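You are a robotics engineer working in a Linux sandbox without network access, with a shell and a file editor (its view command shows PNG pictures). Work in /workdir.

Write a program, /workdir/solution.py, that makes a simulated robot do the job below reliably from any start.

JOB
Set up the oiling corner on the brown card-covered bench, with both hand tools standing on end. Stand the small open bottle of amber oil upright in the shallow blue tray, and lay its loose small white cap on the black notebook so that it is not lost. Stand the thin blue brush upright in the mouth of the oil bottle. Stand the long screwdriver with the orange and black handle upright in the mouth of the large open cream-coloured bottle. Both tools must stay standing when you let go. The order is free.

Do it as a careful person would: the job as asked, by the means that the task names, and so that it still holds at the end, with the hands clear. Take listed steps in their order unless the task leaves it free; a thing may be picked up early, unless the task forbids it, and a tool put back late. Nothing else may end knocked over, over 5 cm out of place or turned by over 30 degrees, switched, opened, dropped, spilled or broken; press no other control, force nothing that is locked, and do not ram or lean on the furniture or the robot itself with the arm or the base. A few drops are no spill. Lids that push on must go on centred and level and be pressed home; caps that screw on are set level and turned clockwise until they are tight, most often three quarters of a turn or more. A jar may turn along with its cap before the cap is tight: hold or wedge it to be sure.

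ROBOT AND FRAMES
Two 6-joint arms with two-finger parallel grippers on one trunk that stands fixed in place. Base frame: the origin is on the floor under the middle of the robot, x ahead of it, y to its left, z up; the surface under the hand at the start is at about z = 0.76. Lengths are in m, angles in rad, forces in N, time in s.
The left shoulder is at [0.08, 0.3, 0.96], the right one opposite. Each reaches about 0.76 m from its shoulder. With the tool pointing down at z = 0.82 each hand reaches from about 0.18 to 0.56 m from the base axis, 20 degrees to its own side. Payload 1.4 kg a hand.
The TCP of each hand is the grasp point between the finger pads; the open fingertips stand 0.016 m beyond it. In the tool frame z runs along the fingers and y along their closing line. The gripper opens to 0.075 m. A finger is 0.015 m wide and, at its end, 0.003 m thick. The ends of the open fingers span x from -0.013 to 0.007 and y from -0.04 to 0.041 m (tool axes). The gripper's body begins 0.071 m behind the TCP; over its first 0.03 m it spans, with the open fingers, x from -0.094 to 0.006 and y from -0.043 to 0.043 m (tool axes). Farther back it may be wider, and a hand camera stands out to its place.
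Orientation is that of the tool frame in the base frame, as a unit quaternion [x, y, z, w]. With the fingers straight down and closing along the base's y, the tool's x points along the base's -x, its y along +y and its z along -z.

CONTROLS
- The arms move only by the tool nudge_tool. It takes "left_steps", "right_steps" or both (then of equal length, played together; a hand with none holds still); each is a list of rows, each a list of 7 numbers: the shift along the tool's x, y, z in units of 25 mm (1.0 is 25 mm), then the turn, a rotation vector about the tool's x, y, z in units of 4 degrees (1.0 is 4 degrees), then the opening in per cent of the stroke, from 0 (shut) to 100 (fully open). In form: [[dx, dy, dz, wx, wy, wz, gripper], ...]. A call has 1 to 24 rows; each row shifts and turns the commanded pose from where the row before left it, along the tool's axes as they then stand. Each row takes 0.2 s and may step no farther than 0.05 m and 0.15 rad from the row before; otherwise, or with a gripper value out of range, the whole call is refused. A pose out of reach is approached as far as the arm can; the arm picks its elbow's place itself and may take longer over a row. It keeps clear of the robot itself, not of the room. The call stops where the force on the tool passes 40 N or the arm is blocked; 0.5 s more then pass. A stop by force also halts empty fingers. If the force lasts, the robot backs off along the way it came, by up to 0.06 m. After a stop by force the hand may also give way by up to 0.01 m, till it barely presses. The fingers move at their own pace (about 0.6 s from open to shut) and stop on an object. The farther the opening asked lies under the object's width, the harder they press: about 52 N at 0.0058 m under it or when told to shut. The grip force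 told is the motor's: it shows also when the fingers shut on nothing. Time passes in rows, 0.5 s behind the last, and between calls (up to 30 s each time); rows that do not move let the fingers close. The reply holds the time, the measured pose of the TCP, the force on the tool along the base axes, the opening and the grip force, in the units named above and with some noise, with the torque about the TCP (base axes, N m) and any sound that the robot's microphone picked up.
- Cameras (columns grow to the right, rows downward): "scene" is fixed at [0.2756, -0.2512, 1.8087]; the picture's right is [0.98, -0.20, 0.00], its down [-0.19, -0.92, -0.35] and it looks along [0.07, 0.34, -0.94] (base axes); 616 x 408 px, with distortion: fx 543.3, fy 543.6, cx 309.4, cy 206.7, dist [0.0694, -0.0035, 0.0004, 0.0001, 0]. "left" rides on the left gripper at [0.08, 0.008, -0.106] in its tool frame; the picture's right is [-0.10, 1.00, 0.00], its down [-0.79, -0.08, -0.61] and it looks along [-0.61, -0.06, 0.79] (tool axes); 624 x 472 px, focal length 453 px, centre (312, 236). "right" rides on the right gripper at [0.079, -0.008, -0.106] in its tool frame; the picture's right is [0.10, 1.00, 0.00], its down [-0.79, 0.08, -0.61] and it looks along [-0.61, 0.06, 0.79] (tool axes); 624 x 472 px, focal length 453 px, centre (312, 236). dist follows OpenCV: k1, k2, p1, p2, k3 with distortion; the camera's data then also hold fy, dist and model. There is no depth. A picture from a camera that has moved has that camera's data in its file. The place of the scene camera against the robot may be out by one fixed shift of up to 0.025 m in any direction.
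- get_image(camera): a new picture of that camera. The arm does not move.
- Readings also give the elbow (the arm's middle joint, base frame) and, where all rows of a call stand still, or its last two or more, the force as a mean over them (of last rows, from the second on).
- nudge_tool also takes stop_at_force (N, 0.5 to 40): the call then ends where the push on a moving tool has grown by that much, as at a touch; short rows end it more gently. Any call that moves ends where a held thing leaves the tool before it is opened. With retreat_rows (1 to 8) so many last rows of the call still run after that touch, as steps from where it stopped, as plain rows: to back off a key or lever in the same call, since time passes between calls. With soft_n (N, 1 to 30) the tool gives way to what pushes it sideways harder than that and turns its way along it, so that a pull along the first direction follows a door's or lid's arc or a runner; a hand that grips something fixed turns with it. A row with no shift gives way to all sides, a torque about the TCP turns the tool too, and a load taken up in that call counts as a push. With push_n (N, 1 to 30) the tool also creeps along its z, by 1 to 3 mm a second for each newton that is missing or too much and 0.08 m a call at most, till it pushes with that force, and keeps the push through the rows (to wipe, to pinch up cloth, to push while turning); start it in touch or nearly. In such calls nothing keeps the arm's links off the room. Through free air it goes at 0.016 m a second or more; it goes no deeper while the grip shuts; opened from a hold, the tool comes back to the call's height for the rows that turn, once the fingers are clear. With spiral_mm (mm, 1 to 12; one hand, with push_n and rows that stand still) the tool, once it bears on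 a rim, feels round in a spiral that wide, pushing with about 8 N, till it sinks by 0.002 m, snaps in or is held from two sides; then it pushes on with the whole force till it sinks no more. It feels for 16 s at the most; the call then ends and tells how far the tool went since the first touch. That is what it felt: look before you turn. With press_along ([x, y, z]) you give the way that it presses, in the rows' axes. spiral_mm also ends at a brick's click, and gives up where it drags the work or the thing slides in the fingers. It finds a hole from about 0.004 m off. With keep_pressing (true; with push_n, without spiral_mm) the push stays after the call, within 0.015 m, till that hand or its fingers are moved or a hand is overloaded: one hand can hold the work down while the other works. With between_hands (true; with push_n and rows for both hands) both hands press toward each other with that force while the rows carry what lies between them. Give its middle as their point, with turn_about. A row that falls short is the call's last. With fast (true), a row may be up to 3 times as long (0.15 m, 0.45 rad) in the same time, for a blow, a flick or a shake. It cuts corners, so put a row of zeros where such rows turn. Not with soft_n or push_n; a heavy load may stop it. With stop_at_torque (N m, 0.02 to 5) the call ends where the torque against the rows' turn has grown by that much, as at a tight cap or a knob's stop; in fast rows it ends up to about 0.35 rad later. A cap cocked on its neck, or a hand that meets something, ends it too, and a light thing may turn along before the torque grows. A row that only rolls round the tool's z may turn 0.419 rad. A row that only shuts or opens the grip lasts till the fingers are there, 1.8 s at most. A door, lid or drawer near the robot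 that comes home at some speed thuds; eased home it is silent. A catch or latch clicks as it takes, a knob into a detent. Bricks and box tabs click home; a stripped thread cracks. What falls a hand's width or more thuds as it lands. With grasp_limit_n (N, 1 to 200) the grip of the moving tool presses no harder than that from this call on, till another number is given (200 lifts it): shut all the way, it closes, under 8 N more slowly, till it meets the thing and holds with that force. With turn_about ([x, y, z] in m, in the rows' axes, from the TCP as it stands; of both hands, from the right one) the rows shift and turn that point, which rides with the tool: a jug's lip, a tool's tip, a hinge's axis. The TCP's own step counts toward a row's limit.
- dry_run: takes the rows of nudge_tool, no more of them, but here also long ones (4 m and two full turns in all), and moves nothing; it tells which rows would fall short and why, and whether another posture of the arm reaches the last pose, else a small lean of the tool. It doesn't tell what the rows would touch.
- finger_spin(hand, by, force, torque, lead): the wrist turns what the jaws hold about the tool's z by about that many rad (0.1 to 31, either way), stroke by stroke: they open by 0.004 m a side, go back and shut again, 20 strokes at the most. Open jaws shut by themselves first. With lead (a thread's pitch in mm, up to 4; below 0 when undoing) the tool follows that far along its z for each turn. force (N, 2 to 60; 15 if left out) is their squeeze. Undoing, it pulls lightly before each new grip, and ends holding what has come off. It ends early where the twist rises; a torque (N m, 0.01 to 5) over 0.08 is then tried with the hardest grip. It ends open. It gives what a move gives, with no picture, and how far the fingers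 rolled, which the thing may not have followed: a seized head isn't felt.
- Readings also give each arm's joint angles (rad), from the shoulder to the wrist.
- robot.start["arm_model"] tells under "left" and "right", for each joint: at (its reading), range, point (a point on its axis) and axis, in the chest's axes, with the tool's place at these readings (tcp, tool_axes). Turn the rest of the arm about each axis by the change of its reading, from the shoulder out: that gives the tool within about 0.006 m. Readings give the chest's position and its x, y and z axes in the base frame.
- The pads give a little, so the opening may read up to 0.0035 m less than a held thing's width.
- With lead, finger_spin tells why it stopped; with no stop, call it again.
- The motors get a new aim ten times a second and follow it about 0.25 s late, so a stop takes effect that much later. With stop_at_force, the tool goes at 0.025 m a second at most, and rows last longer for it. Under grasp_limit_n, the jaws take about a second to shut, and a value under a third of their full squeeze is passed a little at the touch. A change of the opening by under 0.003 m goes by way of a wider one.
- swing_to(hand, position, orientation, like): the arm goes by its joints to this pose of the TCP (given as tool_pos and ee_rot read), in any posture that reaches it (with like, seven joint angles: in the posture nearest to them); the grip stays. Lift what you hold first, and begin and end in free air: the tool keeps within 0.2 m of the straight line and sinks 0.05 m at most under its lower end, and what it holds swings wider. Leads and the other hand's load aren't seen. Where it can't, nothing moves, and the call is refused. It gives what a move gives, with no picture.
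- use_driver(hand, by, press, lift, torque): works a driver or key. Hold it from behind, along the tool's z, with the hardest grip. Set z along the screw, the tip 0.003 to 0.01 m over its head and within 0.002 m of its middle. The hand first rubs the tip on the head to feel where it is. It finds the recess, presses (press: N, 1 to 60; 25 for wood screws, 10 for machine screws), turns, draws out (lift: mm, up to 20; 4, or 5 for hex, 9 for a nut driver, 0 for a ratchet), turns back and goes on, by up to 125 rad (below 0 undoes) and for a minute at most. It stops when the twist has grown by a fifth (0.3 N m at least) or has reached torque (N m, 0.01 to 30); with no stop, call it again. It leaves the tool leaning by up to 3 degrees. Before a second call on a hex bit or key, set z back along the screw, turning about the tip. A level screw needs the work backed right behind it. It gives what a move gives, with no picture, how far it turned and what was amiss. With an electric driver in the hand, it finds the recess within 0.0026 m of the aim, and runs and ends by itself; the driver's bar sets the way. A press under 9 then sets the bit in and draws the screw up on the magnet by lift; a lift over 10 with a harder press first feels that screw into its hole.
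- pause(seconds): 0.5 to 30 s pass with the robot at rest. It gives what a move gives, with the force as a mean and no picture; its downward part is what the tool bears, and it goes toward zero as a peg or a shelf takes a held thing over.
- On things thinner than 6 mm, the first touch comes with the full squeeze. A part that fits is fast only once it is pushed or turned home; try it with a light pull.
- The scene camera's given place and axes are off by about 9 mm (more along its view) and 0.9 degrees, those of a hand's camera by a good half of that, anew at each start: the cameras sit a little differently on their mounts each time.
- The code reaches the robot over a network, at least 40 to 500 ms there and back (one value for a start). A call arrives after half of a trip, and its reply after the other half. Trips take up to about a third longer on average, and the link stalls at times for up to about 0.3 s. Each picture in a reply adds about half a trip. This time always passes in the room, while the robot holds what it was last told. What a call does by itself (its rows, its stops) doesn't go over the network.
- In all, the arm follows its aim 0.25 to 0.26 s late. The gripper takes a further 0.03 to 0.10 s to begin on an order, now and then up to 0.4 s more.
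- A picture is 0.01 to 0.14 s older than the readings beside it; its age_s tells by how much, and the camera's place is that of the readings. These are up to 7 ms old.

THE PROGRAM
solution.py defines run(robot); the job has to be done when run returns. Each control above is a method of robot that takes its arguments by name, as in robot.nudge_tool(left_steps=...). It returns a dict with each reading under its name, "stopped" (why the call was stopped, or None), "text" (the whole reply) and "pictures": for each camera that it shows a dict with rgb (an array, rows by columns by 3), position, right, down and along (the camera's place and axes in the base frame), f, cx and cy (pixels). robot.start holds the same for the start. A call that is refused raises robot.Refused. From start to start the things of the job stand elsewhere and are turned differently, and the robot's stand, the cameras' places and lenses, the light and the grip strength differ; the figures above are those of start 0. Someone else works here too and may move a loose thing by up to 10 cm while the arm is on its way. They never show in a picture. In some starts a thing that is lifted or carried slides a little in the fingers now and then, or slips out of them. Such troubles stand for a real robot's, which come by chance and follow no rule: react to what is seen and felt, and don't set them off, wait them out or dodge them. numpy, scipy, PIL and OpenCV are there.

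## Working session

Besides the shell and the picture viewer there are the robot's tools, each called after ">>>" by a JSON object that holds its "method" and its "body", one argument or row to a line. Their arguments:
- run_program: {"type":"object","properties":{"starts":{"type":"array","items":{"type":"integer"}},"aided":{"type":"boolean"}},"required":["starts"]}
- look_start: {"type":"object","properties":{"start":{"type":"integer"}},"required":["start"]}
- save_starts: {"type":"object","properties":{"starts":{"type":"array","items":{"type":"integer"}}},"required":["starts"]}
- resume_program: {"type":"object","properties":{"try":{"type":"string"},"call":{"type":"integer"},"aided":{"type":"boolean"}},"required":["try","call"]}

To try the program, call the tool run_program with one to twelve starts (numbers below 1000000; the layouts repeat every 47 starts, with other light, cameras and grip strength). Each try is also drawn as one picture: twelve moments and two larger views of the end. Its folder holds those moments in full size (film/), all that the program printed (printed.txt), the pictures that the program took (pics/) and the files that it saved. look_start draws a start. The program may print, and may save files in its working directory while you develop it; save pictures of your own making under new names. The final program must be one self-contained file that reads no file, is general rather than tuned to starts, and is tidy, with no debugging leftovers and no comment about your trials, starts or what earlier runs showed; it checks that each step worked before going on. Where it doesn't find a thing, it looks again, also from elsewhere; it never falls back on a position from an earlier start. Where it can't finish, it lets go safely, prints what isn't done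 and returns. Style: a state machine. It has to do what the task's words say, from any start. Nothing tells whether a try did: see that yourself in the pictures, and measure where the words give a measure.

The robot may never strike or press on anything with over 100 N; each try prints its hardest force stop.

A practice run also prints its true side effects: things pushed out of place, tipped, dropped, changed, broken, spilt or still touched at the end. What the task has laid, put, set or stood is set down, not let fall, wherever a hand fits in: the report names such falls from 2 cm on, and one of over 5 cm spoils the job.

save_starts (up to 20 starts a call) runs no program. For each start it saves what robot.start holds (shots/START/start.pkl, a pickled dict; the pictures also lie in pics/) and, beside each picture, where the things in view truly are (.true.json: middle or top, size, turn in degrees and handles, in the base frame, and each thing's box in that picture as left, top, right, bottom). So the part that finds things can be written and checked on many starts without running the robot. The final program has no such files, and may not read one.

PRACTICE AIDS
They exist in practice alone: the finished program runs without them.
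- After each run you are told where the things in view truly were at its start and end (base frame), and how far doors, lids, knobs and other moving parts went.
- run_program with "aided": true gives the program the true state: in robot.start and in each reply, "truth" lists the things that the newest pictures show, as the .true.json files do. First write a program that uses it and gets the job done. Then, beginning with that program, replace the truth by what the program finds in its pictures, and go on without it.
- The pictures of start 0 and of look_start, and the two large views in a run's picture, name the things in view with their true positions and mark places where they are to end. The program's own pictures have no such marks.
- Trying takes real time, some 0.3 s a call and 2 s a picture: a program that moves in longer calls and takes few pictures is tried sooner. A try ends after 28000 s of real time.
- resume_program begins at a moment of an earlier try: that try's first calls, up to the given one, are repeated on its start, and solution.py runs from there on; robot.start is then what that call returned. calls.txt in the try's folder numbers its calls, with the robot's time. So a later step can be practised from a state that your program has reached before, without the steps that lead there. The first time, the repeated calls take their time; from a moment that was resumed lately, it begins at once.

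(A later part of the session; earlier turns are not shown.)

```bash
cd /workdir; cat src/d_world.py
```

```text
# ------------------------------------------------------- what is known so far

ROBOT_BLOCKS = [(Pose([0.041, 0, 0]), 0.248, 0.874, 0.0, 0.862), (Pose(), 0.06, 0.06, 0.03, 2.0)]
# The room behind the things of the job is unknown and walled off: each wall's direction, distance from them and top.
WALLS = [(spin(2, 0.0), 0.095, 2.0), (spin(2, -0.44), 0.058, 0.97)]
ON_BENCH = np.array([0.02, 0.02, 0.001, 0.006, 0.006, 0.4])
LYING = np.array([0.02, 0.02, 0.001, 0.012, 0.012, 0.4])
IN_HAND = np.array([0.004, 0.004, 0.004, 0.05, 0.05, 0.05])
SLACK = np.radians([0.15, 0.15, 0.2, 0.25, 0.25, 0.3])
FIRST_SIGHT = 0.07
TOOLS = ("brush", "screwdriver")
END_FOR_END = {"brush": Pose([0, 0, 0], spin(2, np.pi)), "screwdriver": Pose([-0.102, 0, 0], spin(2, np.pi))}
JOB_THINGS = ("tray", "notebook", "glue", "oil", "cap") + TOOLS


def reading_pose(readings, hand):
    return Pose(readings[hand + "_tool_pos"], Rotation.from_quat(readings[hand + "_ee_rot"]).as_matrix())


class Obstacles:
    """Upright prisms and balls."""

    def __init__(self, blocks, balls):
        self.blocks, self.balls = blocks, np.vstack([NO_BALLS] + balls).astype(np.float32)

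    def distance(self, points):
        """From each point to the nearest obstacle; below 0 inside one."""
        x, y, z = np.ascontiguousarray(np.moveaxis(points, -1, 0), np.float32)
        nearest = np.ones(x.shape, np.float32)
        for pose, length, width, corner, top in self.blocks:
            dx, dy, yaw = x - float(pose.p[0]), y - float(pose.p[1]), np.arctan2(pose.r[1, 0], pose.r[0, 0])
            c, s = float(np.cos(yaw)), float(np.sin(yaw))
            a, b = np.abs(c * dx + s * dy) - (length / 2 - corner), np.abs(c * dy - s * dx) - (width / 2 - corner)
            level = np.sqrt(np.maximum(a, 0) ** 2 + np.maximum(b, 0) ** 2) + np.minimum(np.maximum(a, b), 0) - corner
            high = z - float(top)
            outside = np.sqrt(np.maximum(level, 0) ** 2 + np.maximum(high, 0) ** 2)
            nearest = np.minimum(nearest, outside + np.minimum(np.maximum(level, high), 0))
        for bx, by, bz, radius in self.balls:
            nearest = np.minimum(nearest, np.sqrt((x - bx) ** 2 + (y - by) ** 2 + (z - bz) ** 2) - radius)
        return nearest

    def hide(self, eye, points):
        """Whether the line of sight from each eye to each point is blocked."""
        way = eye[..., None, :] - points
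        reach = np.minimum(norm(way) - 0.03, 0.4)[..., None] * np.linspace(0.02, 1, 26)
        return self.distance(points[..., None, :] + reach[..., None] * unit(way)[..., None, :]).min(-1) < 0


class World:
    """A Kalman filter over the things' poses and the errors of the arms and cameras, fed with outlines."""

    def __init__(self, start):
        self.state, self.index, self.spread = {}, {}, np.zeros((0, 0))
        self.kinds, self.cards, self.mounts, self.held, self.carried = {}, {}, {}, {}, set()
        self.q, self.width, self.depths = {}, {}, np.full(len(WALLS), 0.52)
        self.put("scene", camera_of(start["pictures"]["scene"]), [0.012] * 6)
        for hand in SIDE:
            self.mounts[hand] = reading_pose(start, hand).inverse() @ camera_of(start["pictures"][hand])
            self.put(hand + " mount", self.mounts[hand], [0.005] * 3 + [0.007] * 3)
            self.put(hand + " joints", np.zeros(6), [0.015, 0.02, 0.03, 0.035, 0.035, 0.035])
            self.put(hand + " slack", np.zeros(6), SLACK)
            self.put(hand + " foot", np.zeros(3), [0.005] * 3)
            # Over the bench the joints' errors show in the hand's attitude, but hardly in its position.
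            self.q[hand] = backward(hand, Pose([0.4, 0.3 * SIDE[hand], 0.885], spin(1, np.pi)))
            foot, joints, mix = self.index[hand + " foot"], self.index[hand + " joints"], np.eye(len(self.spread))
            mix[np.ix_(foot, joints)] = -self.rates(hand + " fingers", self.state)[:3, joints]
            self.spread = mix @ self.spread @ mix.T
        self.follow(start)

    def __getitem__(self, name):
        return self.state[name]

    def put(self, name, value, spread):
        """Set one part of the state and forget what was known of it."""
        if name not in self.index:
            self.index[name] = len(self.spread) + np.arange(len(spread))
            self.spread = np.pad(self.spread, (0, len(spread)))
        k = self.index[name]
        self.state[name] = value
        self.spread[k, :] = self.spread[:, k] = 0
        self.spread[k, k] = np.square(spread)

    def free(self, name):
        """Whether a thing is held or is a tool on end, so that it may be anywhere in height and tilt."""
        return self.holder(name) is not None or name in TOOLS and name in self.kinds and self[name].r[2, 0] < -0.7

    def place(self, name, pose, scale=1.0):
        self.kinds.setdefault(name, KINDS[name])
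        self.state[name] = pose
        if name in JOB_THINGS and not self.free(name):
            self.depths = np.maximum(self.depths, [pose.p @ r[:, 0] for r, _, _ in WALLS])
        self.put(name, pose, (IN_HAND if self.free(name) else LYING if name in TOOLS else ON_BENCH) * scale)

    def stand(self, name, pose):
        """Expect a tool on end in its bottle, where only the end of the brush shows."""
        self.kinds[name] = BRUSH_END_ONLY if name == "brush" else KINDS[name]
        self.place(name, pose, 1.5)

    def forget(self, name):
        self.kinds.pop(name, None)

    def imagine(self, name, pose, scale=1.0):
        """A copy of the world with one thing elsewhere."""
        trial = copy.copy(self)
        trial.state, trial.spread = dict(self.state), self.spread.copy()
        trial.place(name, pose, scale)
        return trial

    def floor_at(self, point, name):
        """The height of what a thing would rest on here."""
        for support, height in (("notebook", NOTEBOOK_TOP), ("tray", TRAY_FLOOR)):
            if support in self.kinds and name in ("cap", "oil") + TOOLS and self.inside(support, point[None])[0]:
                return BENCH + height
        return BENCH

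    def inside(self, name, points, margin=0.0):
        """Whether points lie over a thing, at least margin from its edge."""
        half = np.array(self.kinds[name].blocks[0][:2]) / 2 - margin
        return (np.abs(self[name].to_local(points)[..., :2]) < half).all(-1)

    # ---- the arms

    def follow(self, readings):
        """Take over new readings; held things go along with the hands."""
        for hand in SIDE:
            self.q[hand], self.width[hand] = backward(hand, reading_pose(readings, hand)), readings[hand + "_width"]
        for hand, (name, grip) in self.held.items():
            pose = self.tcp(hand) @ grip
            if norm(pose.p - self[name].p) > 0.001:
                self.carried.add(name)
            self.state[name] = pose

    def holder(self, name):
        return next((hand for hand, (held, _) in self.held.items() if held == name), None)

    def take(self, hand, name, grip):
        """Note a thing as held. A tool is round, so its z may be taken to point back along the fingers."""
        if name in TOOLS:
            side = unit(np.cross(-UP, grip.r[:, 0]))
            grip = Pose(grip.p, np.c_[grip.r[:, 0], side, np.cross(grip.r[:, 0], side)])
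        self.held[hand], self.kinds[name] = (name, grip), KINDS[name]
        self.place(name, self.tcp(hand) @ grip)

    def tcp(self, hand, q=None, state=None):
        """Where the hand truly is at joint readings q."""
        state, q = state or self.state, self.q[hand] if q is None else q
        return forward(hand, q + state[hand + " joints"] + state[hand + " slack"])[0].shifted(state[hand + " foot"])

    def joints_for(self, hand, tcp):
        return backward(hand, tcp.shifted(-self[hand + " foot"])) - self[hand + " joints"] - self[hand + " slack"]

    def load_balls(self, name, grip):
        balls = self.kinds[name].balls
        return np.c_[grip.to_world(balls[:, :3]), balls[:, 3]]

    def tool_balls(self, hand):
        load = self.load_balls(*self.held[hand]) if hand in self.held else NO_BALLS
        return np.vstack([hand_balls(self.width[hand]), load])

    def arm_balls(self, hand, q, tool_balls):
        middles, radii = arm_balls(hand, q + self[hand + " joints"] + self[hand + " slack"], tool_balls)
        return middles + self[hand + " foot"], radii

    def obstacles(self, without=(), arms=(), reserved=NO_BALLS, walls=WALLS):
        """What the arms must keep clear of; without the walls, what blocks the view."""
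        blocks, balls = list(ROBOT_BLOCKS), [reserved]
        for (r, distance, top), depth in zip(walls, self.depths):
            blocks.append((Pose(r[:, 0] * (depth + distance + 0.5), r), 1.0, 3.0, 0.0, top))
        for name, kind in self.kinds.items():
            pose = self[name]
            if name in without or self.holder(name) not in (None,) + tuple(arms):
                continue
            if kind.blocks and self.holder(name) is None:
                blocks += [(pose, length, width, corner, pose.p[2] + top) for length, width, corner, top in kind.blocks]
            else:
                balls.append(self.load_balls(name, pose))
        for hand in arms:
            balls.append(np.column_stack(self.arm_balls(hand, self.q[hand], hand_balls(self.width[hand]))))
        return Obstacles(blocks, balls)

    # ---- the filter

    def pose_of(self, part, state):
        """The pose of a thing, a camera or a pair of fingers."""
        hand, _, what = part.partition(" ")
        if hand not in SIDE:
            return state[part]
        return self.tcp(hand, state=state) if what == "fingers" else self.tcp(hand, state=state) @ state[hand + " mount"]

    def rates(self, part, state):
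        """How a part's pose changes with the state."""
        rates, hand = np.zeros((6, len(self.spread))), part.partition(" ")[0]
        if hand not in SIDE:
            rates[:, self.index[part]] = np.eye(6)
            return rates
        pose, tcp = self.pose_of(part, state), self.tcp(hand, state=state)
        turned = self.tcp(hand, self.q[hand] + 1e-4 * np.eye(6), state) @ (tcp.inverse() @ pose)
        by_joint = np.c_[turned.p - pose.p, Rotation.from_matrix(turned.r @ pose.r.T).as_rotvec()].T / 1e-4
        rates[:, self.index[hand + " joints"]] = rates[:, self.index[hand + " slack"]] = by_joint
        rates[:3, self.index[hand + " foot"]] = np.eye(3)
        if part == hand:
            rates[:, self.index[hand + " mount"]] = np.kron(np.eye(2), tcp.r)
        return rates

    def doubt(self, camera, part):
        """Standard deviation of a part's position as seen from a camera."""
        lever = self.pose_of(part, self.state).p - self.pose_of(camera, self.state).p
        own, seen = self.rates(camera, self.state), self.rates(part, self.state)
        rates = seen[:3] - own[:3] - np.cross(own[3:].T, lever).T
        return np.sqrt(np.linalg.eigvalsh(rates @ self.spread @ rates.T).max())

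    def solve(self, camera, view, edges):
        """The likeliest state given the edges, its covariance, and how surprising it is."""
        state, step, eye = self.state, np.zeros(len(self.spread)), np.eye(len(self.spread))
        for leniency in (300, 100, 8, 3, 2, 2):
            eyepose, own = self.pose_of(camera, state), self.rates(camera, state)
            rows, misses = [], []
            for part, (points, normals, pixels) in edges.items():
                pose = self.pose_of(part, state)
                placed = pose.to_world(points)
                local = eyepose.to_local(placed)
                depth = np.maximum(local[:, 2:], 0.02)
                miss = ((local @ view.lens.T)[:, :2] / depth - pixels) * normals
                pull = np.c_[normals, -(normals * local[:, :2] / depth).sum(1)] * view.focal / depth @ eyepose.r.T
                row = (np.c_[pull, np.cross(placed - pose.p, pull)] @ self.rates(part, state)
                       - np.c_[pull, np.cross(placed - eyepose.p, pull)] @ own)
                noise = np.hypot(0.5, self.kinds.get(part, FINGERS).rough * view.focal / depth[:, 0])
                weight = np.sqrt(0.2 / (noise ** 2 + (miss.sum(1) / leniency) ** 2))
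                rows.append(row * weight[:, None])
                misses.append(miss.sum(1) * weight)
            rows, misses = np.vstack(rows), np.concatenate(misses)
            spread = np.linalg.solve(eye + self.spread @ rows.T @ rows, self.spread)
            wanted = rows @ step - misses
            step = spread @ rows.T @ wanted
            state = {name: value.moved(step[self.index[name]]) if isinstance(value, Pose)
                     else value + step[self.index[name]] for name, value in self.state.items()}
        return state, (spread + spread.T) / 2, step @ rows.T @ (wanted - rows @ step)

    def view(self, camera, picture):
        """Prepare a picture; a hand's picture also brings that arm's newest pose."""
        if camera in SIDE:
            self.q[camera] = backward(camera, camera_of(picture) @ self.mounts[camera].inverse())
            self.put(camera + " slack", np.zeros(6), SLACK)
        for hand, (name, grip) in self.held.items():
            if hand == camera or name in self.carried:
                self.place(name, self.tcp(hand) @ grip)
        self.carried.clear()
        view = View(picture, self.pose_of(camera, self.state))
        if camera in SIDE and self.width[camera] > STROKE - 0.002 and self.doubt(camera, camera + " fingers") > 0.0008:
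            reach = 3.5 * self.doubt(camera, camera + " fingers")
            score, pose = view.search(FINGERS, self.tcp(camera), reach, 0, view.camera.r)
            if score > FINGERS.sure:
                self.absorb(camera, view, {camera + " fingers": pose})
        for hull in gripper_hulls(self.width[camera]) if camera in SIDE else []:
            view.cover(self.tcp(camera).to_world(hull))
        for hand in SIDE if camera == "scene" else []:
            for middle, radius in zip(*self.arm_balls(hand, self.q[hand], self.tool_balls(hand))):
                view.cover(middle + discs((0, 2 * radius + 0.01)))
        self.cards[camera] = view.judge_tones(self.cards.get(camera))
        return view

    def sight(self, camera, view, name):
        """Let the view know what may hide a thing."""
        others = self.obstacles([name], [hand for hand in SIDE if camera in SIDE and hand != camera], walls=())
        view.hidden = lambda points: others.hide(view.camera.p, points)

    def unclaimed(self, name, points):
        """Whether a thing could lie at these points, given the others."""
        free = (points[:, 0] > 0.15) & (points[:, 0] < 0.82) & (np.abs(points[:, 1]) < 0.45)
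        if name not in JOB_THINGS:
            near = [norm(points - self[other].p) < 0.3 for other in JOB_THINGS if other in self.kinds]
            free &= np.any(near, 0)
        for other, kind in self.kinds.items():
            bears = other in ("notebook", "tray") and name in ("cap", "oil") + TOOLS
            if other != name and kind.blocks and not bears and self.holder(other) is None:
                free &= ~self.inside(other, points, 0.005)
        return free

    def seek(self, view, name, anywhere):
        """Search a picture for a thing lying on the bench, near where it was or anywhere."""
        kind, plain = KINDS[name], copy.copy(view)
        middle = np.array([0.5, 0, 0]) if anywhere else self[name].p
        plain.hidden, plain.least_shown = lambda points: np.zeros(len(points), bool), 0.75
        _, pose = plain.search(kind, Pose([middle[0], middle[1], BENCH + kind.rest]), (0.35, 0.45) if anywhere else 0.13,
                               np.pi, allowed=lambda points: self.unclaimed(name, points))
        plain.hidden, plain.least_shown = view.hidden, 0.6
        return plain.search(kind, pose.shifted(UP * (self.floor_at(pose.p, name) - BENCH)), 0.01, 0.1)

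    def match(self, camera, view, name):
        """Search a picture for a thing near where it should be: score, pose, and the share of it in sight."""
        kind, pose = self.kinds[name], self[name]
        if view.camera.to_local(pose.to_world(kind.points))[:, 2].min() < 0.03:
            return 0.0, pose, 0.0
        shown = view.shown(kind, pose)
        if shown < 0.2:
            return 0.0, pose, shown
        reach = min(3 * self.doubt(camera, name) + 0.008, 0.08)
        if self.free(name):
            way = unit(pose.p - view.camera.p)
            across = unit(np.cross(view.camera.r[:, 1], way))
            return view.search(kind, pose, reach + 0.008, 0.3, np.c_[across, np.cross(way, across), way]) + (shown,)
        score, found = view.search(kind, pose, reach, 0.5 if name in ("glue", "brush") else 0.15)
        if name in TOOLS and shown > 0.7:
            flipped_score, flipped = view.search(kind, found @ END_FOR_END[name], 0.012, 0.1)
            if view.evidence(kind, flipped) > view.evidence(kind, found) + (0.12 if camera == "scene" else 0.05):
                score, found = flipped_score, flipped
        return score, found, shown

    def absorb(self, camera, view, matches):
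        """Update the state with matched outlines. A thing that disagrees with the rest has been moved."""
        def edges_at(poses, reach):
            found = {}
            for part, pose in poses.items():
                if part in self.kinds:
                    self.sight(camera, view, part)
                found[part] = view.edges(self.kinds.get(part, FINGERS), pose, reach)
            return {part: edges for part, edges in found.items() if len(edges[0]) >= 8}

        def loosened(name):
            trial = self.imagine(name, matches[name], 3 if self.free(name) else 1)
            return trial.solve(camera, view, edges)[2], name, trial

        edges = edges_at(matches, 1.5)
        if not edges:
            return
        state, _, surprise = self.solve(camera, view, edges)
        while surprise > 25 and set(edges) <= set(self.kinds):
            less, _, trial = min(map(loosened, edges), key=lambda item: item[0])
            if less > surprise - 10:
                break
            self.state, self.spread = trial.state, trial.spread
            state, _, surprise = self.solve(camera, view, edges)
        view.camera = self.pose_of(camera, state)
        edges = edges_at({part: self.pose_of(part, state) for part in edges}, 0.6)
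        if edges and surprise < 60:
            self.state, self.spread, _ = self.solve(camera, view, edges)
        view.camera = self.pose_of(camera, self.state)

    def observe(self, camera, picture, missing=()):
        """Learn from a picture, in which the missing things are sought everywhere; returns the things seen."""
        view, matches, self.report = self.view(camera, picture), {}, {}
        for name in KINDS:
            self.sight(camera, view, name)
            if name in missing:
                score, pose = self.seek(view, name, True)
                moved, shown = score > KINDS[name].sure + FIRST_SIGHT, 1
                score *= moved
            elif name in self.kinds:
                score, pose, shown = self.match(camera, view, name)
                moved = score > self.kinds[name].sure and pose.r[:, 0] @ self[name].r[:, 0] < 0
                if score < self.kinds[name].sure + FIRST_SIGHT and shown > 0.7 and not self.free(name) and name in JOB_THINGS:
                    other_score, other_pose = self.seek(view, name, False)
                    if other_score > max(KINDS[name].sure + FIRST_SIGHT, score + 0.2):
                        score, pose, moved = other_score, other_pose, True
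            else:
                continue
            self.report[name] = (score, shown, moved)
            if moved:
                self.kinds[name] = KINDS[name]
                self.place(name, pose)
            if score > self.kinds.get(name, KINDS[name]).sure:
                matches[name] = pose
        self.absorb(camera, view, matches)
        self.last_view = view
        for hand, (name, grip) in list(self.held.items()):
            if name not in matches:
                self.state[name] = self.tcp(hand) @ grip
            self.held[hand] = (name, self.tcp(hand).inverse() @ self[name])
        return set(matches)
```

```bash
cd /workdir; cat src/e_planning.py src/f_motion.py
```

```text
# ---------------------------------------------------------------- planning

AZIMUTHS = np.radians(np.arange(0, 360, 7.5))
FINGER_CORNERS = np.array([[0.0072, 0, 0.016], [-0.004, 0, 0.016], [-0.0296, 0, -0.012]])
PINCH = np.array([-0.001, 0, 0.008])
APPROACH = 0.06
EASY = 1.1
BRUSH_DROP = 0.006
NOSE_DOWN = spin(1, np.pi / 2)

# Where the fingertips go on each thing (along its axis, and for a tool how far past it), its width there,
# the opening to come with, the squeeze, and how little that hold is liked.
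Hold = collections.namedtuple("Hold", "along past width opening squeeze dislike")
HOLDS = {
    "cap": [Hold(0.003, 0, 0.028, 0.056, 20, 0)],
    "oil": [Hold(0.036, 0, 0.052, STROKE, 30, 0), Hold(0.085, 0, 0.022, 0.05, 30, 0.3)],
    "glue": [Hold(0.149, 0, 0.027, 0.06, 50, 0)],
    "brush": [Hold(along, 0.0045, 0.009, 0.034, 200, 0) for along in (BRUSH_END + 0.011, 0.005, 0.03)],
    "screwdriver": [Hold(-0.05, 0.0125, 0.032, 0.058, 200, 0)],
}

# Moving a thing to a goal: the hand takes it with grip number choice of that hold, coming from the side of away.
Move = collections.namedtuple("Move", "merit hand name hold choice away goal end")


def other(hand):
    return "left" if hand == "right" else "right"


def grips(name, pose, hold):
    """TCP poses that hold a thing, and how little each is liked."""
    if name in TOOLS:
        axis, standing = pose.r[:, 0], pose.r[2, 0] < -0.7
        across = unit(np.cross(np.cross(axis, [1, 0, 0] if standing else -UP), axis))
        rolls = AZIMUTHS[::2] if standing else [0.0] if name == "brush" else [0.0, -0.15, 0.15, -0.3, 0.3]
        roll, slant, sign = (a.ravel()[:, None] for a in np.meshgrid(rolls, np.radians(np.arange(45, 131, 5)), [1, -1]))
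        inward = across * np.cos(roll) + np.cross(axis, across) * np.sin(roll)
        z, x = axis * np.cos(slant) + inward * np.sin(slant), sign * (axis * np.sin(slant) - inward * np.cos(slant))
        r, point = np.stack([x, np.cross(z, x), z], -1), pose.p + axis * hold.along
        askew = np.abs(roll[:, 0]) * (not standing)
        dislike, past = 1.5 * askew + 0.25 * np.abs(slant[:, 0] - 1.4), hold.past - 0.35 * hold.opening * askew
    else:
        # The cream bottle's neck is oval and has to be taken across its narrow side.
        azimuths = np.arctan2(pose.r[1, 0], pose.r[0, 0]) + np.array([0, np.pi]) if name == "glue" else AZIMUTHS
        azimuth, tilt = (a.ravel() for a in np.meshgrid(azimuths, np.radians(np.arange(-60, 91, 10))))
        r, point, inward = spin(2, azimuth) @ spin(1, np.pi - tilt), pose.p + UP * hold.along, -UP[None]
        dislike, past = 0.15 * np.abs(tilt - 0.3), hold.past
    deepest = (Pose(np.zeros(3), r).to_world(FINGER_CORNERS - PINCH) * inward[:, None]).sum(-1).max(-1)
    return Pose(point - r @ PINCH + inward * (past - deepest)[:, None], r), dislike + hold.dislike


def turned_all_round(points, r):
    return Pose(np.repeat(points, len(AZIMUTHS), 0), np.tile(spin(2, AZIMUTHS) @ r, (len(points), 1, 1)))


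class Goal:
    """Where a thing may be let go: poses relative to its support, and from how high it is lowered there."""

    def __init__(self, support, poses, drop, dislike=0.0, on_end=False):
        self.support, self.poses, self.drop, self.dislike, self.on_end = support, poses, drop, dislike, on_end

    def placed(self, world):
        return self.poses if self.support is None else world[self.support] @ self.poses


def goal_in(support, spots, height, r, drop):
    poses = turned_all_round(np.c_[spots, np.full(len(spots), height)], r)
    return Goal(support, poses, drop, 8 * norm(poses.p[:, :2]), r is NOSE_DOWN)


GOALS = {
    "cap": goal_in("notebook", [(0, 0), (0.03, 0), (-0.03, 0), (0, 0.05), (0, -0.05)], NOTEBOOK_TOP, np.eye(3), 0.035),
    "oil": goal_in("tray", [(0, 0), (0.015, 0), (-0.015, 0)], TRAY_FLOOR, np.eye(3), 0.035),
    "brush": goal_in("oil", [(0, 0)], 0.004 + BRUSH_DROP + BRUSH_TIP, NOSE_DOWN, OIL_MOUTH + 0.008),
    "screwdriver": goal_in("glue", [(0, 0)], GLUE_MOUTH - 0.002, NOSE_DOWN, DRIVER_TIP + 0.02),
}


class Planner:
    """Finds grips, places, viewpoints and routes for one hand, in the world as it is known now."""

    def __init__(self, world, hand, reserved=NO_BALLS):
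        self.world, self.hand, self.reserved = world, hand, reserved
        self.random = np.random.default_rng(len(world.cards) + int(1e4 * norm(world.q[hand])))

    def obstacles(self, without=()):
        return self.world.obstacles(without, [other(self.hand)], self.reserved)

    def gap(self, q, balls, obstacles, close=False):
        """The arm's least distance from anything. In close work the fingers need less, and may touch the bench."""
        middles, radii = self.world.arm_balls(self.hand, q, balls)
        heights = middles[..., 2] - BENCH
        heights[..., :TIP_BALLS * close] = 1
        gaps = np.minimum(obstacles.distance(middles), heights) - radii
        gaps[..., :ALL_FINGER_BALLS * close] *= 2.5
        return gaps.min(-1)

    def ease(self, tcps, ways, opening, obstacles):
        """How freely the hand moves from each TCP pose along its way: up to 1, below 0 if it can't."""
        ease, ways = np.ones(len(tcps.p)), np.broadcast_to(ways, tcps.p.shape)
        for share in np.linspace(0, 1, 2 + int(norm(ways).max(initial=0) / 0.035)):
            k = np.flatnonzero(ease > 0)
            q = self.world.joints_for(self.hand, tcps[k].shifted(share * ways[k]))
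            ease[k] = np.minimum(ease[k], (joint_room(q) - 0.03) / 0.15)
            k, q = k[ease[k] > 0], q[ease[k] > 0]
            ease[k] = np.minimum(ease[k], (self.gap(q, hand_balls(opening), obstacles, True) - 0.003) / 0.015)
        return ease

    def way_out(self, tcps, opening, obstacles, upward):
        """The easier of the ways between each TCP pose and free air: its ease, and the way."""
        ways = APPROACH * np.array([unit(UP * share - tcps.r[..., 2] * (1 - share)) for share in upward])
        eases = np.array([self.ease(tcps, way, opening, obstacles) - 0.02 * k for k, way in enumerate(ways)])
        return eases.max(0), ways[eases.argmax(0), np.arange(len(tcps.p))]

    def ease_of_placing(self, name, hold, tcps, goal):
        obstacles = self.obstacles([name])
        ease = self.ease(tcps, UP * goal.drop, hold.width, obstacles)
        k = np.flatnonzero(ease > 0)
        ease[k] = np.minimum(ease[k], self.way_back(name, hold, tcps[k], goal)[0])
        return ease

    def way_back(self, name, hold, tcps, goal):
        upward = (0, 0.3) if name == "screwdriver" and goal.on_end else (0, 0.5, 1)
        return self.way_out(tcps, hold.opening, self.obstacles([name]), upward)

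    def moves(self, name, goal):
        """The ways to take a thing such that it can be let go at the goal."""
        pose, found = self.world[name], []
        for hold in HOLDS[name][:1] if goal.on_end else HOLDS[name]:
            tcps, dislike = grips(name, pose, hold)
            ease, aways = self.way_out(tcps, hold.opening, self.obstacles(), (0, 0.5, 1))
            ease = np.minimum(ease, self.ease(tcps, self.lift(name), hold.width, self.obstacles([name])))
            for k in np.argsort(dislike - ease)[:60]:
                if ease[k] > 0:
                    merits = self.merits(name, hold, tcps[k].inverse() @ pose, goal, tcps[k], ease[k]) - dislike[k]
                    if merits.max() > -np.inf:
                        found.append(Move(merits.max(), self.hand, name, hold, k, aways[k], goal, merits.argmax()))
        return found

    def grip_pose(self, move):
        return grips(move.name, self.world[move.name], move.hold)[0][move.choice]

    def route_to_take(self, move):
        q = self.world.joints_for(self.hand, self.grip_pose(move).shifted(move.away))
        return self.free_route(q, hand_balls(move.hold.opening))

    def has_routes(self, move):
        pose = self.world[move.name]
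        grip, lifted = self.grip_pose(move).inverse() @ pose, pose.shifted(self.lift(move.name))
        return self.route_to_take(move) is not None and self.carrying_route(move, grip, lifted) is not None

    def merits(self, name, hold, grip, goal, origin, limit=1.0):
        """How good each pose of the goal is for a hand with this grip that comes from the origin."""
        tcps = goal.placed(self.world) @ grip.inverse()
        ease = self.ease_of_placing(name, hold, tcps, goal)
        travel = norm(self.world.joints_for(self.hand, tcps) - self.world.joints_for(self.hand, origin))
        merits = 1.5 * np.minimum(ease, limit) + 0.25 * (ease + limit) - 0.06 * travel - goal.dislike
        return np.where(ease > 0, merits, -np.inf)

    def lift(self, name):
        """How a thing is raised before it is carried off: straight up, or along its axis out of a bottle."""
        if name in TOOLS and self.world.free(name):
            return -GOALS[name].drop * self.world[name].r[:, 0]
        return UP * (0.04 if name in TOOLS else 0.025)

    def route(self, start, end, balls, obstacles, joints=lambda way: way, scale=0.35, low=0.0):
        """Joint angles along a clear way between two points of some space, bent through two more; or None."""
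        def joints_along(vias, count):
            corners = np.concatenate([np.broadcast_to(start, vias[..., :1, :].shape), vias,
                                      np.broadcast_to(end, vias[..., :1, :].shape)], -2)
            at = np.linspace(0, 3, 3 * count + 1)
            return joints(np.array([np.interp(at, range(4), row) for row in np.eye(4)]).T @ corners)

        def cost(vias):
            q = joints_along(vias, 9)
            steps, gaps = norm(np.diff(q, axis=-2)), self.gap(q, balls, obstacles)
            faults = 40 * ramp(gaps, 0.03, -0.17) + 400 * np.maximum(least - gaps, 0) + 30 * np.maximum(0.1 - joint_room(q), 0)
            faults += low * (forward(self.hand, q)[0].p[..., 2] - BENCH)
            return (steps * (1 + faults[..., 1:] + faults[..., :-1]) + 3 * steps ** 2).sum(-1)

        ends = joints(np.array([start, end]))
        least = min(self.gap(ends, balls, obstacles).min() - 0.003, 0.012)
        straight = start + (end - start) * np.array([[1 / 3], [2 / 3]])
        for boldness in (0.0, 1.0, 2.0, 1.0):
            best, spread = straight[None], np.full(straight.shape, boldness) * scale
            for _ in range(9 if boldness else 0):
                tried = np.vstack([best, best.mean(0) + spread * self.random.standard_normal((90,) + straight.shape)])
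                best = tried[np.argsort(cost(tried))[:10]]
                spread = 0.8 * best.std(0) + 0.25 * spread
            q = joints_along(best[0], 30)
            gaps = self.gap(q, balls, obstacles)
            roomy = boldness or gaps.min() > min(gaps[0], gaps[-1], 0.03) - 0.001 and np.median(gaps) > 0.025
            if (roomy and gaps.min() > least - 0.002 and joint_room(q).min() > min(joint_room(ends).min(), 0.04) - 0.01
                    and norm(np.diff(q, axis=0)).max() < 0.2):
                return q
        return None

    def free_route(self, end, balls):
        return self.route(self.world.q[self.hand], end, balls, self.obstacles())

    def carrying_route(self, move, grip, start):
        """A low route for a held thing from a pose to above the move's end; a bottle stays upright."""
        balls = np.vstack([hand_balls(move.hold.width), self.world.load_balls(move.name, grip)])
        obstacles, end = self.obstacles([move.name]), move.goal.placed(self.world)[move.end].shifted(UP * move.goal.drop)
        if move.name not in ("oil", "glue"):
            ends = (self.world.joints_for(self.hand, pose @ grip.inverse()) for pose in (start, end))
            return self.route(*ends, balls, obstacles, low=2.0)

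        def joints(way):
            return self.world.joints_for(self.hand, Pose(way[..., :3], spin(2, way[..., 3]) @ start.r) @ grip.inverse())

        return self.route(np.r_[start.p, 0], np.r_[end.p, start.step_to(end)[5]], balls, obstacles, joints,
                          np.array([0.05, 0.05, 0.04, 0.3]), low=6.0)

    def viewpoints(self, points, elevations, earlier=(), without=()):
        """Joint angles from which the hand's camera sees the points, best first, unlike the earlier (q, way) views."""
        count, middle, uniform = 20000, points.mean(0), self.random.uniform
        azimuth, elevation, distance = uniform(0, 2 * np.pi, count), uniform(*elevations, count), uniform(0.14, 0.4, count)
        r = spin(2, azimuth) @ spin(1, np.pi / 2 + elevation)
        aside = spin(2, uniform(0, 2 * np.pi, count)) @ spin(1, uniform(-0.1, 0.1, count)) @ spin(0, uniform(-0.28, 0, count))
        cameras = Pose(middle - r[..., 2] * distance[:, None], r @ aside)
        q = self.world.joints_for(self.hand, cameras @ self.world[self.hand + " mount"].inverse())
        local = cameras.to_local(points)
        u, v = np.abs(local[..., 0] / local[..., 2]), local[..., 1] / local[..., 2]
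        in_sight = (v > -0.45) & ((u < 0.58) & (v < -0.18) | (u < 0.17) & (v < 0.33))
        k = np.flatnonzero((joint_room(q) > 0.08) & in_sight.all(-1))[:1200]
        gaps = self.gap(q[k], hand_balls(STROKE), self.obstacles())
        k, gaps = k[gaps > 0.03], gaps[gaps > 0.03]
        hidden = self.world.obstacles(without, [other(self.hand)], walls=()).hide(cameras.p[k], points).mean(-1)
        merit = 5 * np.minimum(gaps, 0.06) - 4 * hidden - 3 * distance[k] - 0.1 * norm(q[k] - self.world.q[self.hand])
        if earlier:
            merit += np.min([1.5 * np.minimum(norm(r[k, :, 2] - way), 0.9) + 0.3 * np.minimum(norm(q[k] - old), 2)
                             for old, way in earlier], 0)
        return [(merit[i], self.hand, q[k[i]], r[k[i], :, 2]) for i in np.argsort(-merit)[:4]]


def best_move(world, name, goal, least=-np.inf):
    """The best move of a thing by either hand for which there are routes, or None."""
    moves = sorted((move for hand in SIDE for move in Planner(world, hand).moves(name, goal)), key=lambda m: -m.merit)
    tried = [move for move in moves[:3] + moves[3:24:4] if move.merit > least]
    return next((move for move in tried if Planner(world, move.hand).has_routes(move)), None)


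def free_spots(world, name, points, attitudes, room):
    """Those poses on the bench, of these points and attitudes, at which a thing has so much room around it."""
    poses = Pose(np.repeat(points, len(attitudes), 0), np.tile(attitudes, (len(points), 1, 1)))
    poses.p[:, 2] = BENCH + KINDS[name].rest
    balls = KINDS[name].balls
    gaps = (world.obstacles([name]).distance(poses.to_world(balls[:, :3])) - balls[:, 3]).min(-1)
    return poses[gaps > room]


def spare_places(world, name, bench):
    """Poses in which a thing can be put aside within the convex outline that is known to be bench, nearest first."""
    x, y = np.meshgrid(np.arange(0.2, 0.75, 0.03), np.arange(-0.4, 0.4, 0.03))
    poses = free_spots(world, name, np.c_[x.ravel(), y.ravel(), 0 * x.ravel()], spin(2, AZIMUTHS[::3]), 0.015)
    ends = poses.to_world(KINDS[name].balls[[0, -1], :3])[..., :2]
    poses = poses[np.array([min(cv2.pointPolygonTest(bench, tuple(end), True) for end in pair) > 0 for pair in ends], bool)]
    return poses[np.argsort(norm(poses.p - world[name].p))[:600]]


def preparing_move(world, name, least, bench, glue_home):
    """A move after which a thing's own move has more than that merit: the tool is laid another way, or the cream
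    bottle, unless a tool stands in it, is shifted by so little that it is still in its place."""
    options, best = [], None
    if name in TOOLS and not world.free(name):
        poses = spare_places(world, name, bench)
        options += [(name, poses[k]) for k in np.random.default_rng(0).permutation(min(len(poses.p), 150))[:24]]
    if name != "cap" and glue_home is not None and not world.free("screwdriver"):
        shifts = 0.038 * spin(2, AZIMUTHS[::4])[..., 0]
        poses = free_spots(world, "glue", glue_home.p + shifts, glue_home.r[None], 0.006)
        options += [("glue", poses[k]) for k in range(len(poses.p))]
    for helper, pose in options:
        then = best_move(world.imagine(helper, pose), name, GOALS[name], least)
        first = then and best_move(world, helper, Goal(None, pose[None], 0.025), least)
        if first:
            best, least = first, min(first.merit, then.merit)
            if least > EASY + 0.3:
                break
    return best

# ------------------------------------------------------------------ motion

LAG = np.radians([0.15, 0.45, 0.35, 0.25, 0.3, 0.2])


class Trouble(Exception):
    """A step did not work."""


class Arms:
    """Moves the arms along joint paths, allowing for their friction, and checks that they get there."""

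    def __init__(self, robot, world):
        self.robot, self.world = robot, world
        self.aim = dict(world.q)
        self.heading = {hand: np.zeros(6) for hand in SIDE}
        self.opening = {hand: STROKE for hand in SIDE}

    def nudge(self, hand, steps, **options):
        rows = np.c_[steps, np.full(len(steps), 100 * self.opening[hand] / STROKE)]
        try:
            reply = self.robot.nudge_tool(**{hand + "_steps": rows.tolist()}, **options)
        except self.robot.Refused as refusal:
            raise Trouble(f"a move was refused: {refusal}") from None
        self.world.follow(reply)
        if reply["stopped"]:
            self.start_afresh(hand)
            raise Trouble(f"the {hand} arm stopped: {reply['stopped']}")

    def start_afresh(self, hand):
        self.aim[hand], self.heading[hand] = self.world.q[hand], np.zeros(6)

    def grip(self, hand, opening, squeeze=200):
        if opening != self.opening[hand]:
            self.opening[hand] = opening
            self.nudge(hand, np.zeros((1 if opening else 4, 6)), grasp_limit_n=squeeze)

    def travel(self, hand, path, pace=None):
        """Follow a path of joint readings, at so many metres a row."""
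        pace = pace or (0.018 if hand in self.world.held else 0.035)
        path = np.vstack([self.world.q[hand], path])
        tcp, joint_steps = forward(hand, path)[0], np.abs(np.diff(path, axis=0))
        turns = Rotation.from_matrix((tcp[:-1].inverse() @ tcp[1:]).r).magnitude()
        rows = np.max([norm(np.diff(tcp.p, axis=0)), 0.3 * turns, 0.3 * joint_steps.max(1)], 0) / pace
        rows = np.r_[0, np.cumsum(rows + 1e-9)]
        speed = np.r_[0.4, np.ones(int(rows[-1])), 0.4] if rows[-1] > 1 else np.ones(1)
        points = np.array([np.interp(rows[-1] * np.cumsum(speed) / speed.sum(), rows, joint) for joint in path.T]).T
        offset, before = self.aim[hand] - path[0] - LAG * self.heading[hand], path[0]
        far_and_empty = rows[-1] * pace > 0.12 and hand not in self.world.held
        for part in np.array_split(points, -(-len(points) // 24)):
            aims = [self.aim[hand]]
            for point in part:
                offset = offset * (0.6 if far_and_empty else 1)
                self.heading[hand] = np.where(np.abs(point - before) > 0.0007, np.sign(point - before), self.heading[hand])
                aims.append(point + offset + LAG * self.heading[hand])
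                before = point
            tcp, self.aim[hand] = forward(hand, np.array(aims))[0], aims[-1]
            steps = tcp[:-1].inverse() @ tcp[1:]
            self.nudge(hand, np.c_[steps.p / 0.025, Rotation.from_matrix(steps.r).as_rotvec() / np.radians(4)])
            miss = forward(hand, self.world.q[hand])[0].step_to(forward(hand, before)[0])
            if far_and_empty and (norm(miss[:3]) > 0.009 or norm(miss[3:]) > 0.025):
                self.aim[hand], offset = self.world.q[hand] + LAG * self.heading[hand], 0 * offset
            if norm(miss[:3]) > 0.025 or norm(miss[3:]) > 0.12:
                raise Trouble(f"the {hand} arm did not get where it was sent")

    def glide(self, hand, tcp, pace=0.012):
        """Move the TCP straight to a pose."""
        now = self.world.tcp(hand)
        step = now.step_to(tcp)
        path = np.array([self.world.joints_for(hand, now.moved(step * share)) for share in np.linspace(0.1, 1, 10)])
        if joint_room(path).min() < min(joint_room(self.world.q[hand]), 0) - 0.03:
            raise Trouble(f"the {hand} hand can't go there")
        self.travel(hand, path, pace)

    def miss(self, hand, tcp):
        step = self.world.tcp(hand).step_to(tcp)
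        return max(norm(step[:3]), 0.1 * norm(step[3:]))

    def strain(self, hand):
        """How far the commanded TCP lies from the measured one."""
        return norm(forward(hand, self.aim[hand])[0].p - forward(hand, self.world.q[hand])[0].p)

    def settle(self, hand, tcp, tolerance, tries=6):
        """Glide to a pose and correct what is left, but without pushing against something in the way."""
        for k in range(tries):
            if self.miss(hand, tcp) < tolerance or k and self.strain(hand) > 0.022:
                break
            self.glide(hand, tcp)
        return self.miss(hand, tcp)
```

```bash
cd /workdir; cat tools/tail.py tools/lg.py tools/build.sh; ls runs/017_start3 runs/017_start3/film; wc runs/017_start3/dev.txt
```

```text
# ---- development only
import pickle,time as _time,traceback
_out=open('dev.txt','w'); _print=print
def print(*a,**k):
    _print(*a,file=_out,flush=True)
    if not(a[0].startswith(' ') or a[0].split()[0].isupper()): _print(*a)
_LOG=[]; _T0=_time.process_time(); _truth={}
def _snap(W):
    d={k:copy.deepcopy(v) for k,v in W.__dict__.items() if k not in('state','held','mounts','kinds','last_view')}
    d['state']={k:((v.p,v.r) if isinstance(v,Pose) else v) for k,v in W.state.items()}; d['mounts']={k:(v.p,v.r) for k,v in W.mounts.items()}
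    d['held']={h:(n,g.p,g.r) for h,(n,g) in W.held.items()}; d['kinds']={n:(k is KINDS[n]) for n,k in W.kinds.items()}; return d
class _Robot:
    def __init__(s,r): s.r=r; s.start=r.start; s.Refused=r.Refused; s.n=0; s.t=0
    def nudge_tool(s,**k):
        s.n+=1; a=s.r.nudge_tool(**k); s.t=a['time']; s.last=a; _LOG.append(('reply',s.n,k,{x:y for x,y in a.items() if x not in('pictures','truth')}))
        if a['stopped'] or 'sound' in a['text'].lower() or 'short' in a['text'].lower(): print('      TEXT',[l for l in a['text'].split('\n') if not l.startswith(('left_','right_','chest','time'))])
        return a
    def get_image(s,**k):
        s.n+=1; a=s.r.get_image(**k); s.truth=a.get('truth'); s.pic=a['pictures'][k['camera']]; return a
def _look(self,camera,missing=()):
    before=_snap(self.world); seen=_look0(self,camera,missing); W=self.world; r=self.robot
    p={k:v for k,v in r.pic.items() if k!='rgb'}; p['jpg']=None
    i=sum(e[0]=='look' for e in _LOG); c=W.last_view.camera
    _LOG.append(('look',r.n,camera,list(missing),p,before,_snap(W),r.truth,seen,(c.p,c.r)))
    print('   L%d c%d %s'%(i,r.n,camera[0]),' '.join('%s%s%.2f/%.1f'%(n[:3],'!' if m else '+' if n in seen else '-',sc,sh) for n,(sc,sh,m) in W.report.items() if sh>.2 and(n in JOB_THINGS or m))); return seen
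_look0=Job.look; Job.look=_look
def _wrap(n):
    f=getattr(Job,n)
    def g(self):
        m=self.move; print('%s %s c%d t%.0f cpu%.0f'%(n.upper(),self.name,self.robot.n,self.robot.t,_time.process_time()-_T0),('%s %s m%.2f w%d tilt%d'%(m.hand,m.name,m.merit,m.hold.width*1e3,np.degrees(np.arccos(-Planner(self.world,m.hand).grip_pose(m).r[2,2])))) if n=='reach' else ('width %.4f'%self.world.width[m.hand] if n in('carry','align','let_go') else ''),('lean %.1f'%np.degrees(self.lean('screwdriver'))) if n=='choose' and self.world.free('screwdriver') else '')
        _LOG.append(('state',self.robot.n,n,self.name,_snap(self.world))); return f(self)
    g.__name__=n; setattr(Job,n,g)
for _n in 'survey choose find plan reach grasp carry align lower let_go recover'.split(): _wrap(_n)
def _settle(self,hand,tcp,tol,tries=6):
    self.tr=[self.miss(hand,tcp)]; m=_settle0(self,hand,tcp,tol,tries); print('      settle %.1f:'%(tol*1e3),' '.join('%.1f'%(x*1e3) for x in self.tr),'strain %.1f'%(self.strain(hand)*1e3),'err',(self.world.tcp(hand).step_to(tcp)[:3]*-1e3).round(1)); return m
def _glide(self,hand,tcp,pace=0.012):
    _glide0(self,hand,tcp,pace); self.tr=getattr(self,'tr',[])+[self.miss(hand,tcp)]
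def _travel(self,hand,path,pace=None):
    q0,a0,h0=self.world.q[hand],self.aim[hand],self.heading[hand]
    try: _travel0(self,hand,path,pace)
    finally: _LOG.append(('move',self.robot.n,hand,q0,a0,h0,path[-1],self.aim[hand],self.heading[hand],self.world.q[hand],self.robot.last[hand+'_ft_force'],self.world.width[hand]))
_settle0,_glide0,_travel0=Arms.settle,Arms.glide,Arms.travel; Arms.settle,Arms.glide,Arms.travel=_settle,_glide,_travel
def run(robot):
    r=_Robot(robot)
    try: Job(r).run(); _print('end t%.0f calls %d cpu %.0f'%(r.t,r.n,_time.process_time()-_T0))
    except Exception: traceback.print_exc(file=__import__('sys').stdout)
    finally: pickle.dump(_LOG,open('log.pkl','wb'))
exec(open('/workdir/tools/dev.py').read())
class Run:
    def __init__(s,d):
        s.d='/workdir/runs/'+d if glob.glob('/workdir/runs/'+d) else sorted(glob.glob('/workdir/runs/'+d+'*'))[-1]; s.log=pickle.load(open(s.d+'/log.pkl','rb')); s.L=[e for e in s.log if e[0]=='look']; s.M=[e for e in s.log if e[0]=='move']; s.S=[e for e in s.log if e[0]=='state']
        s.pics=sorted(f for f in glob.glob(s.d+'/pics/*.png') if not f.split('/')[-1].startswith('000'))
    def pic(s,i): return dict(s.L[i][4],rgb=cv2.imread(s.pics[i])[...,::-1])
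    def world(s,i,after=False): return restore(s.L[i][6 if after else 5])
    def truth(s,i): return {NAMES[t['name']]:t for t in s.L[i][7] or [] if t['name'] in NAMES and 'size' in t and not(t['name']=='lid' and t['centre'][2]>.94)}
    def redo(s,i):
        W=s.world(i); seen=W.observe(s.L[i][2],s.pic(i),s.L[i][3]); return W,seen
    def view(s,i):
        W=s.world(i,True); v=View(s.pic(i),Pose(*s.L[i][9])); v.judge_tones(W.cards.get(s.L[i][2])); return W,v
    def show(s,i,z=1): W,v=s.view(i); return label(overlay(v,{n:W[n] for n in W.kinds},z),'L%d'%i)
    def crop(s,i,n,size=260,span=None,lines=True): W,v=s.view(i); return label(crop(v,{n:W[n] for n in W.kinds},n,size,span,lines=lines),'L%d'%i)
def restore(d):
    W=World.__new__(World); W.__dict__.update(copy.deepcopy(d)); W.state={k:Pose(*v) if isinstance(v,tuple) else v for k,v in d['state'].items()}; W.mounts={k:Pose(*v) for k,v in d['mounts'].items()}
    W.held={h:(n,Pose(p,r)) for h,(n,p,r) in d['held'].items()}; W.kinds={n:KINDS[n] if k else BRUSH_END_ONLY for n,k in d['kinds'].items()}; return W
def rep(W,seen): return ' '.join('%s%s%.2f/%.1f'%(n[:3],'!' if m else '+' if n in seen else '-',sc,sh) for n,(sc,sh,m) in W.report.items() if sh>.2)
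def save(ims,name,cols=5): cv2.imwrite(f'/workdir/viz/{name}.png',grid(ims,cols))
#!/bin/bash
# build.sh [final]
cd /workdir; cat src/*.py > solution.py; [ "$1" = final ] || cat tools/tail.py >> solution.py; python -c "import ast;ast.parse(open('solution.py').read())" && wc -l solution.py
runs/017_start3:
calls.txt
dev.txt
film
film.png
log.pkl
pics
printed.txt
solution.py

runs/017_start3/film:
00_0s.png
01_34s.png
02_77s.png
03_102s.png
04_142s.png
05_175s.png
06_204s.png
07_274s.png
08_338s.png
09_404s.png
10_426s.png
11_446s.png
 158 1221 8445 runs/017_start3/dev.txt
```

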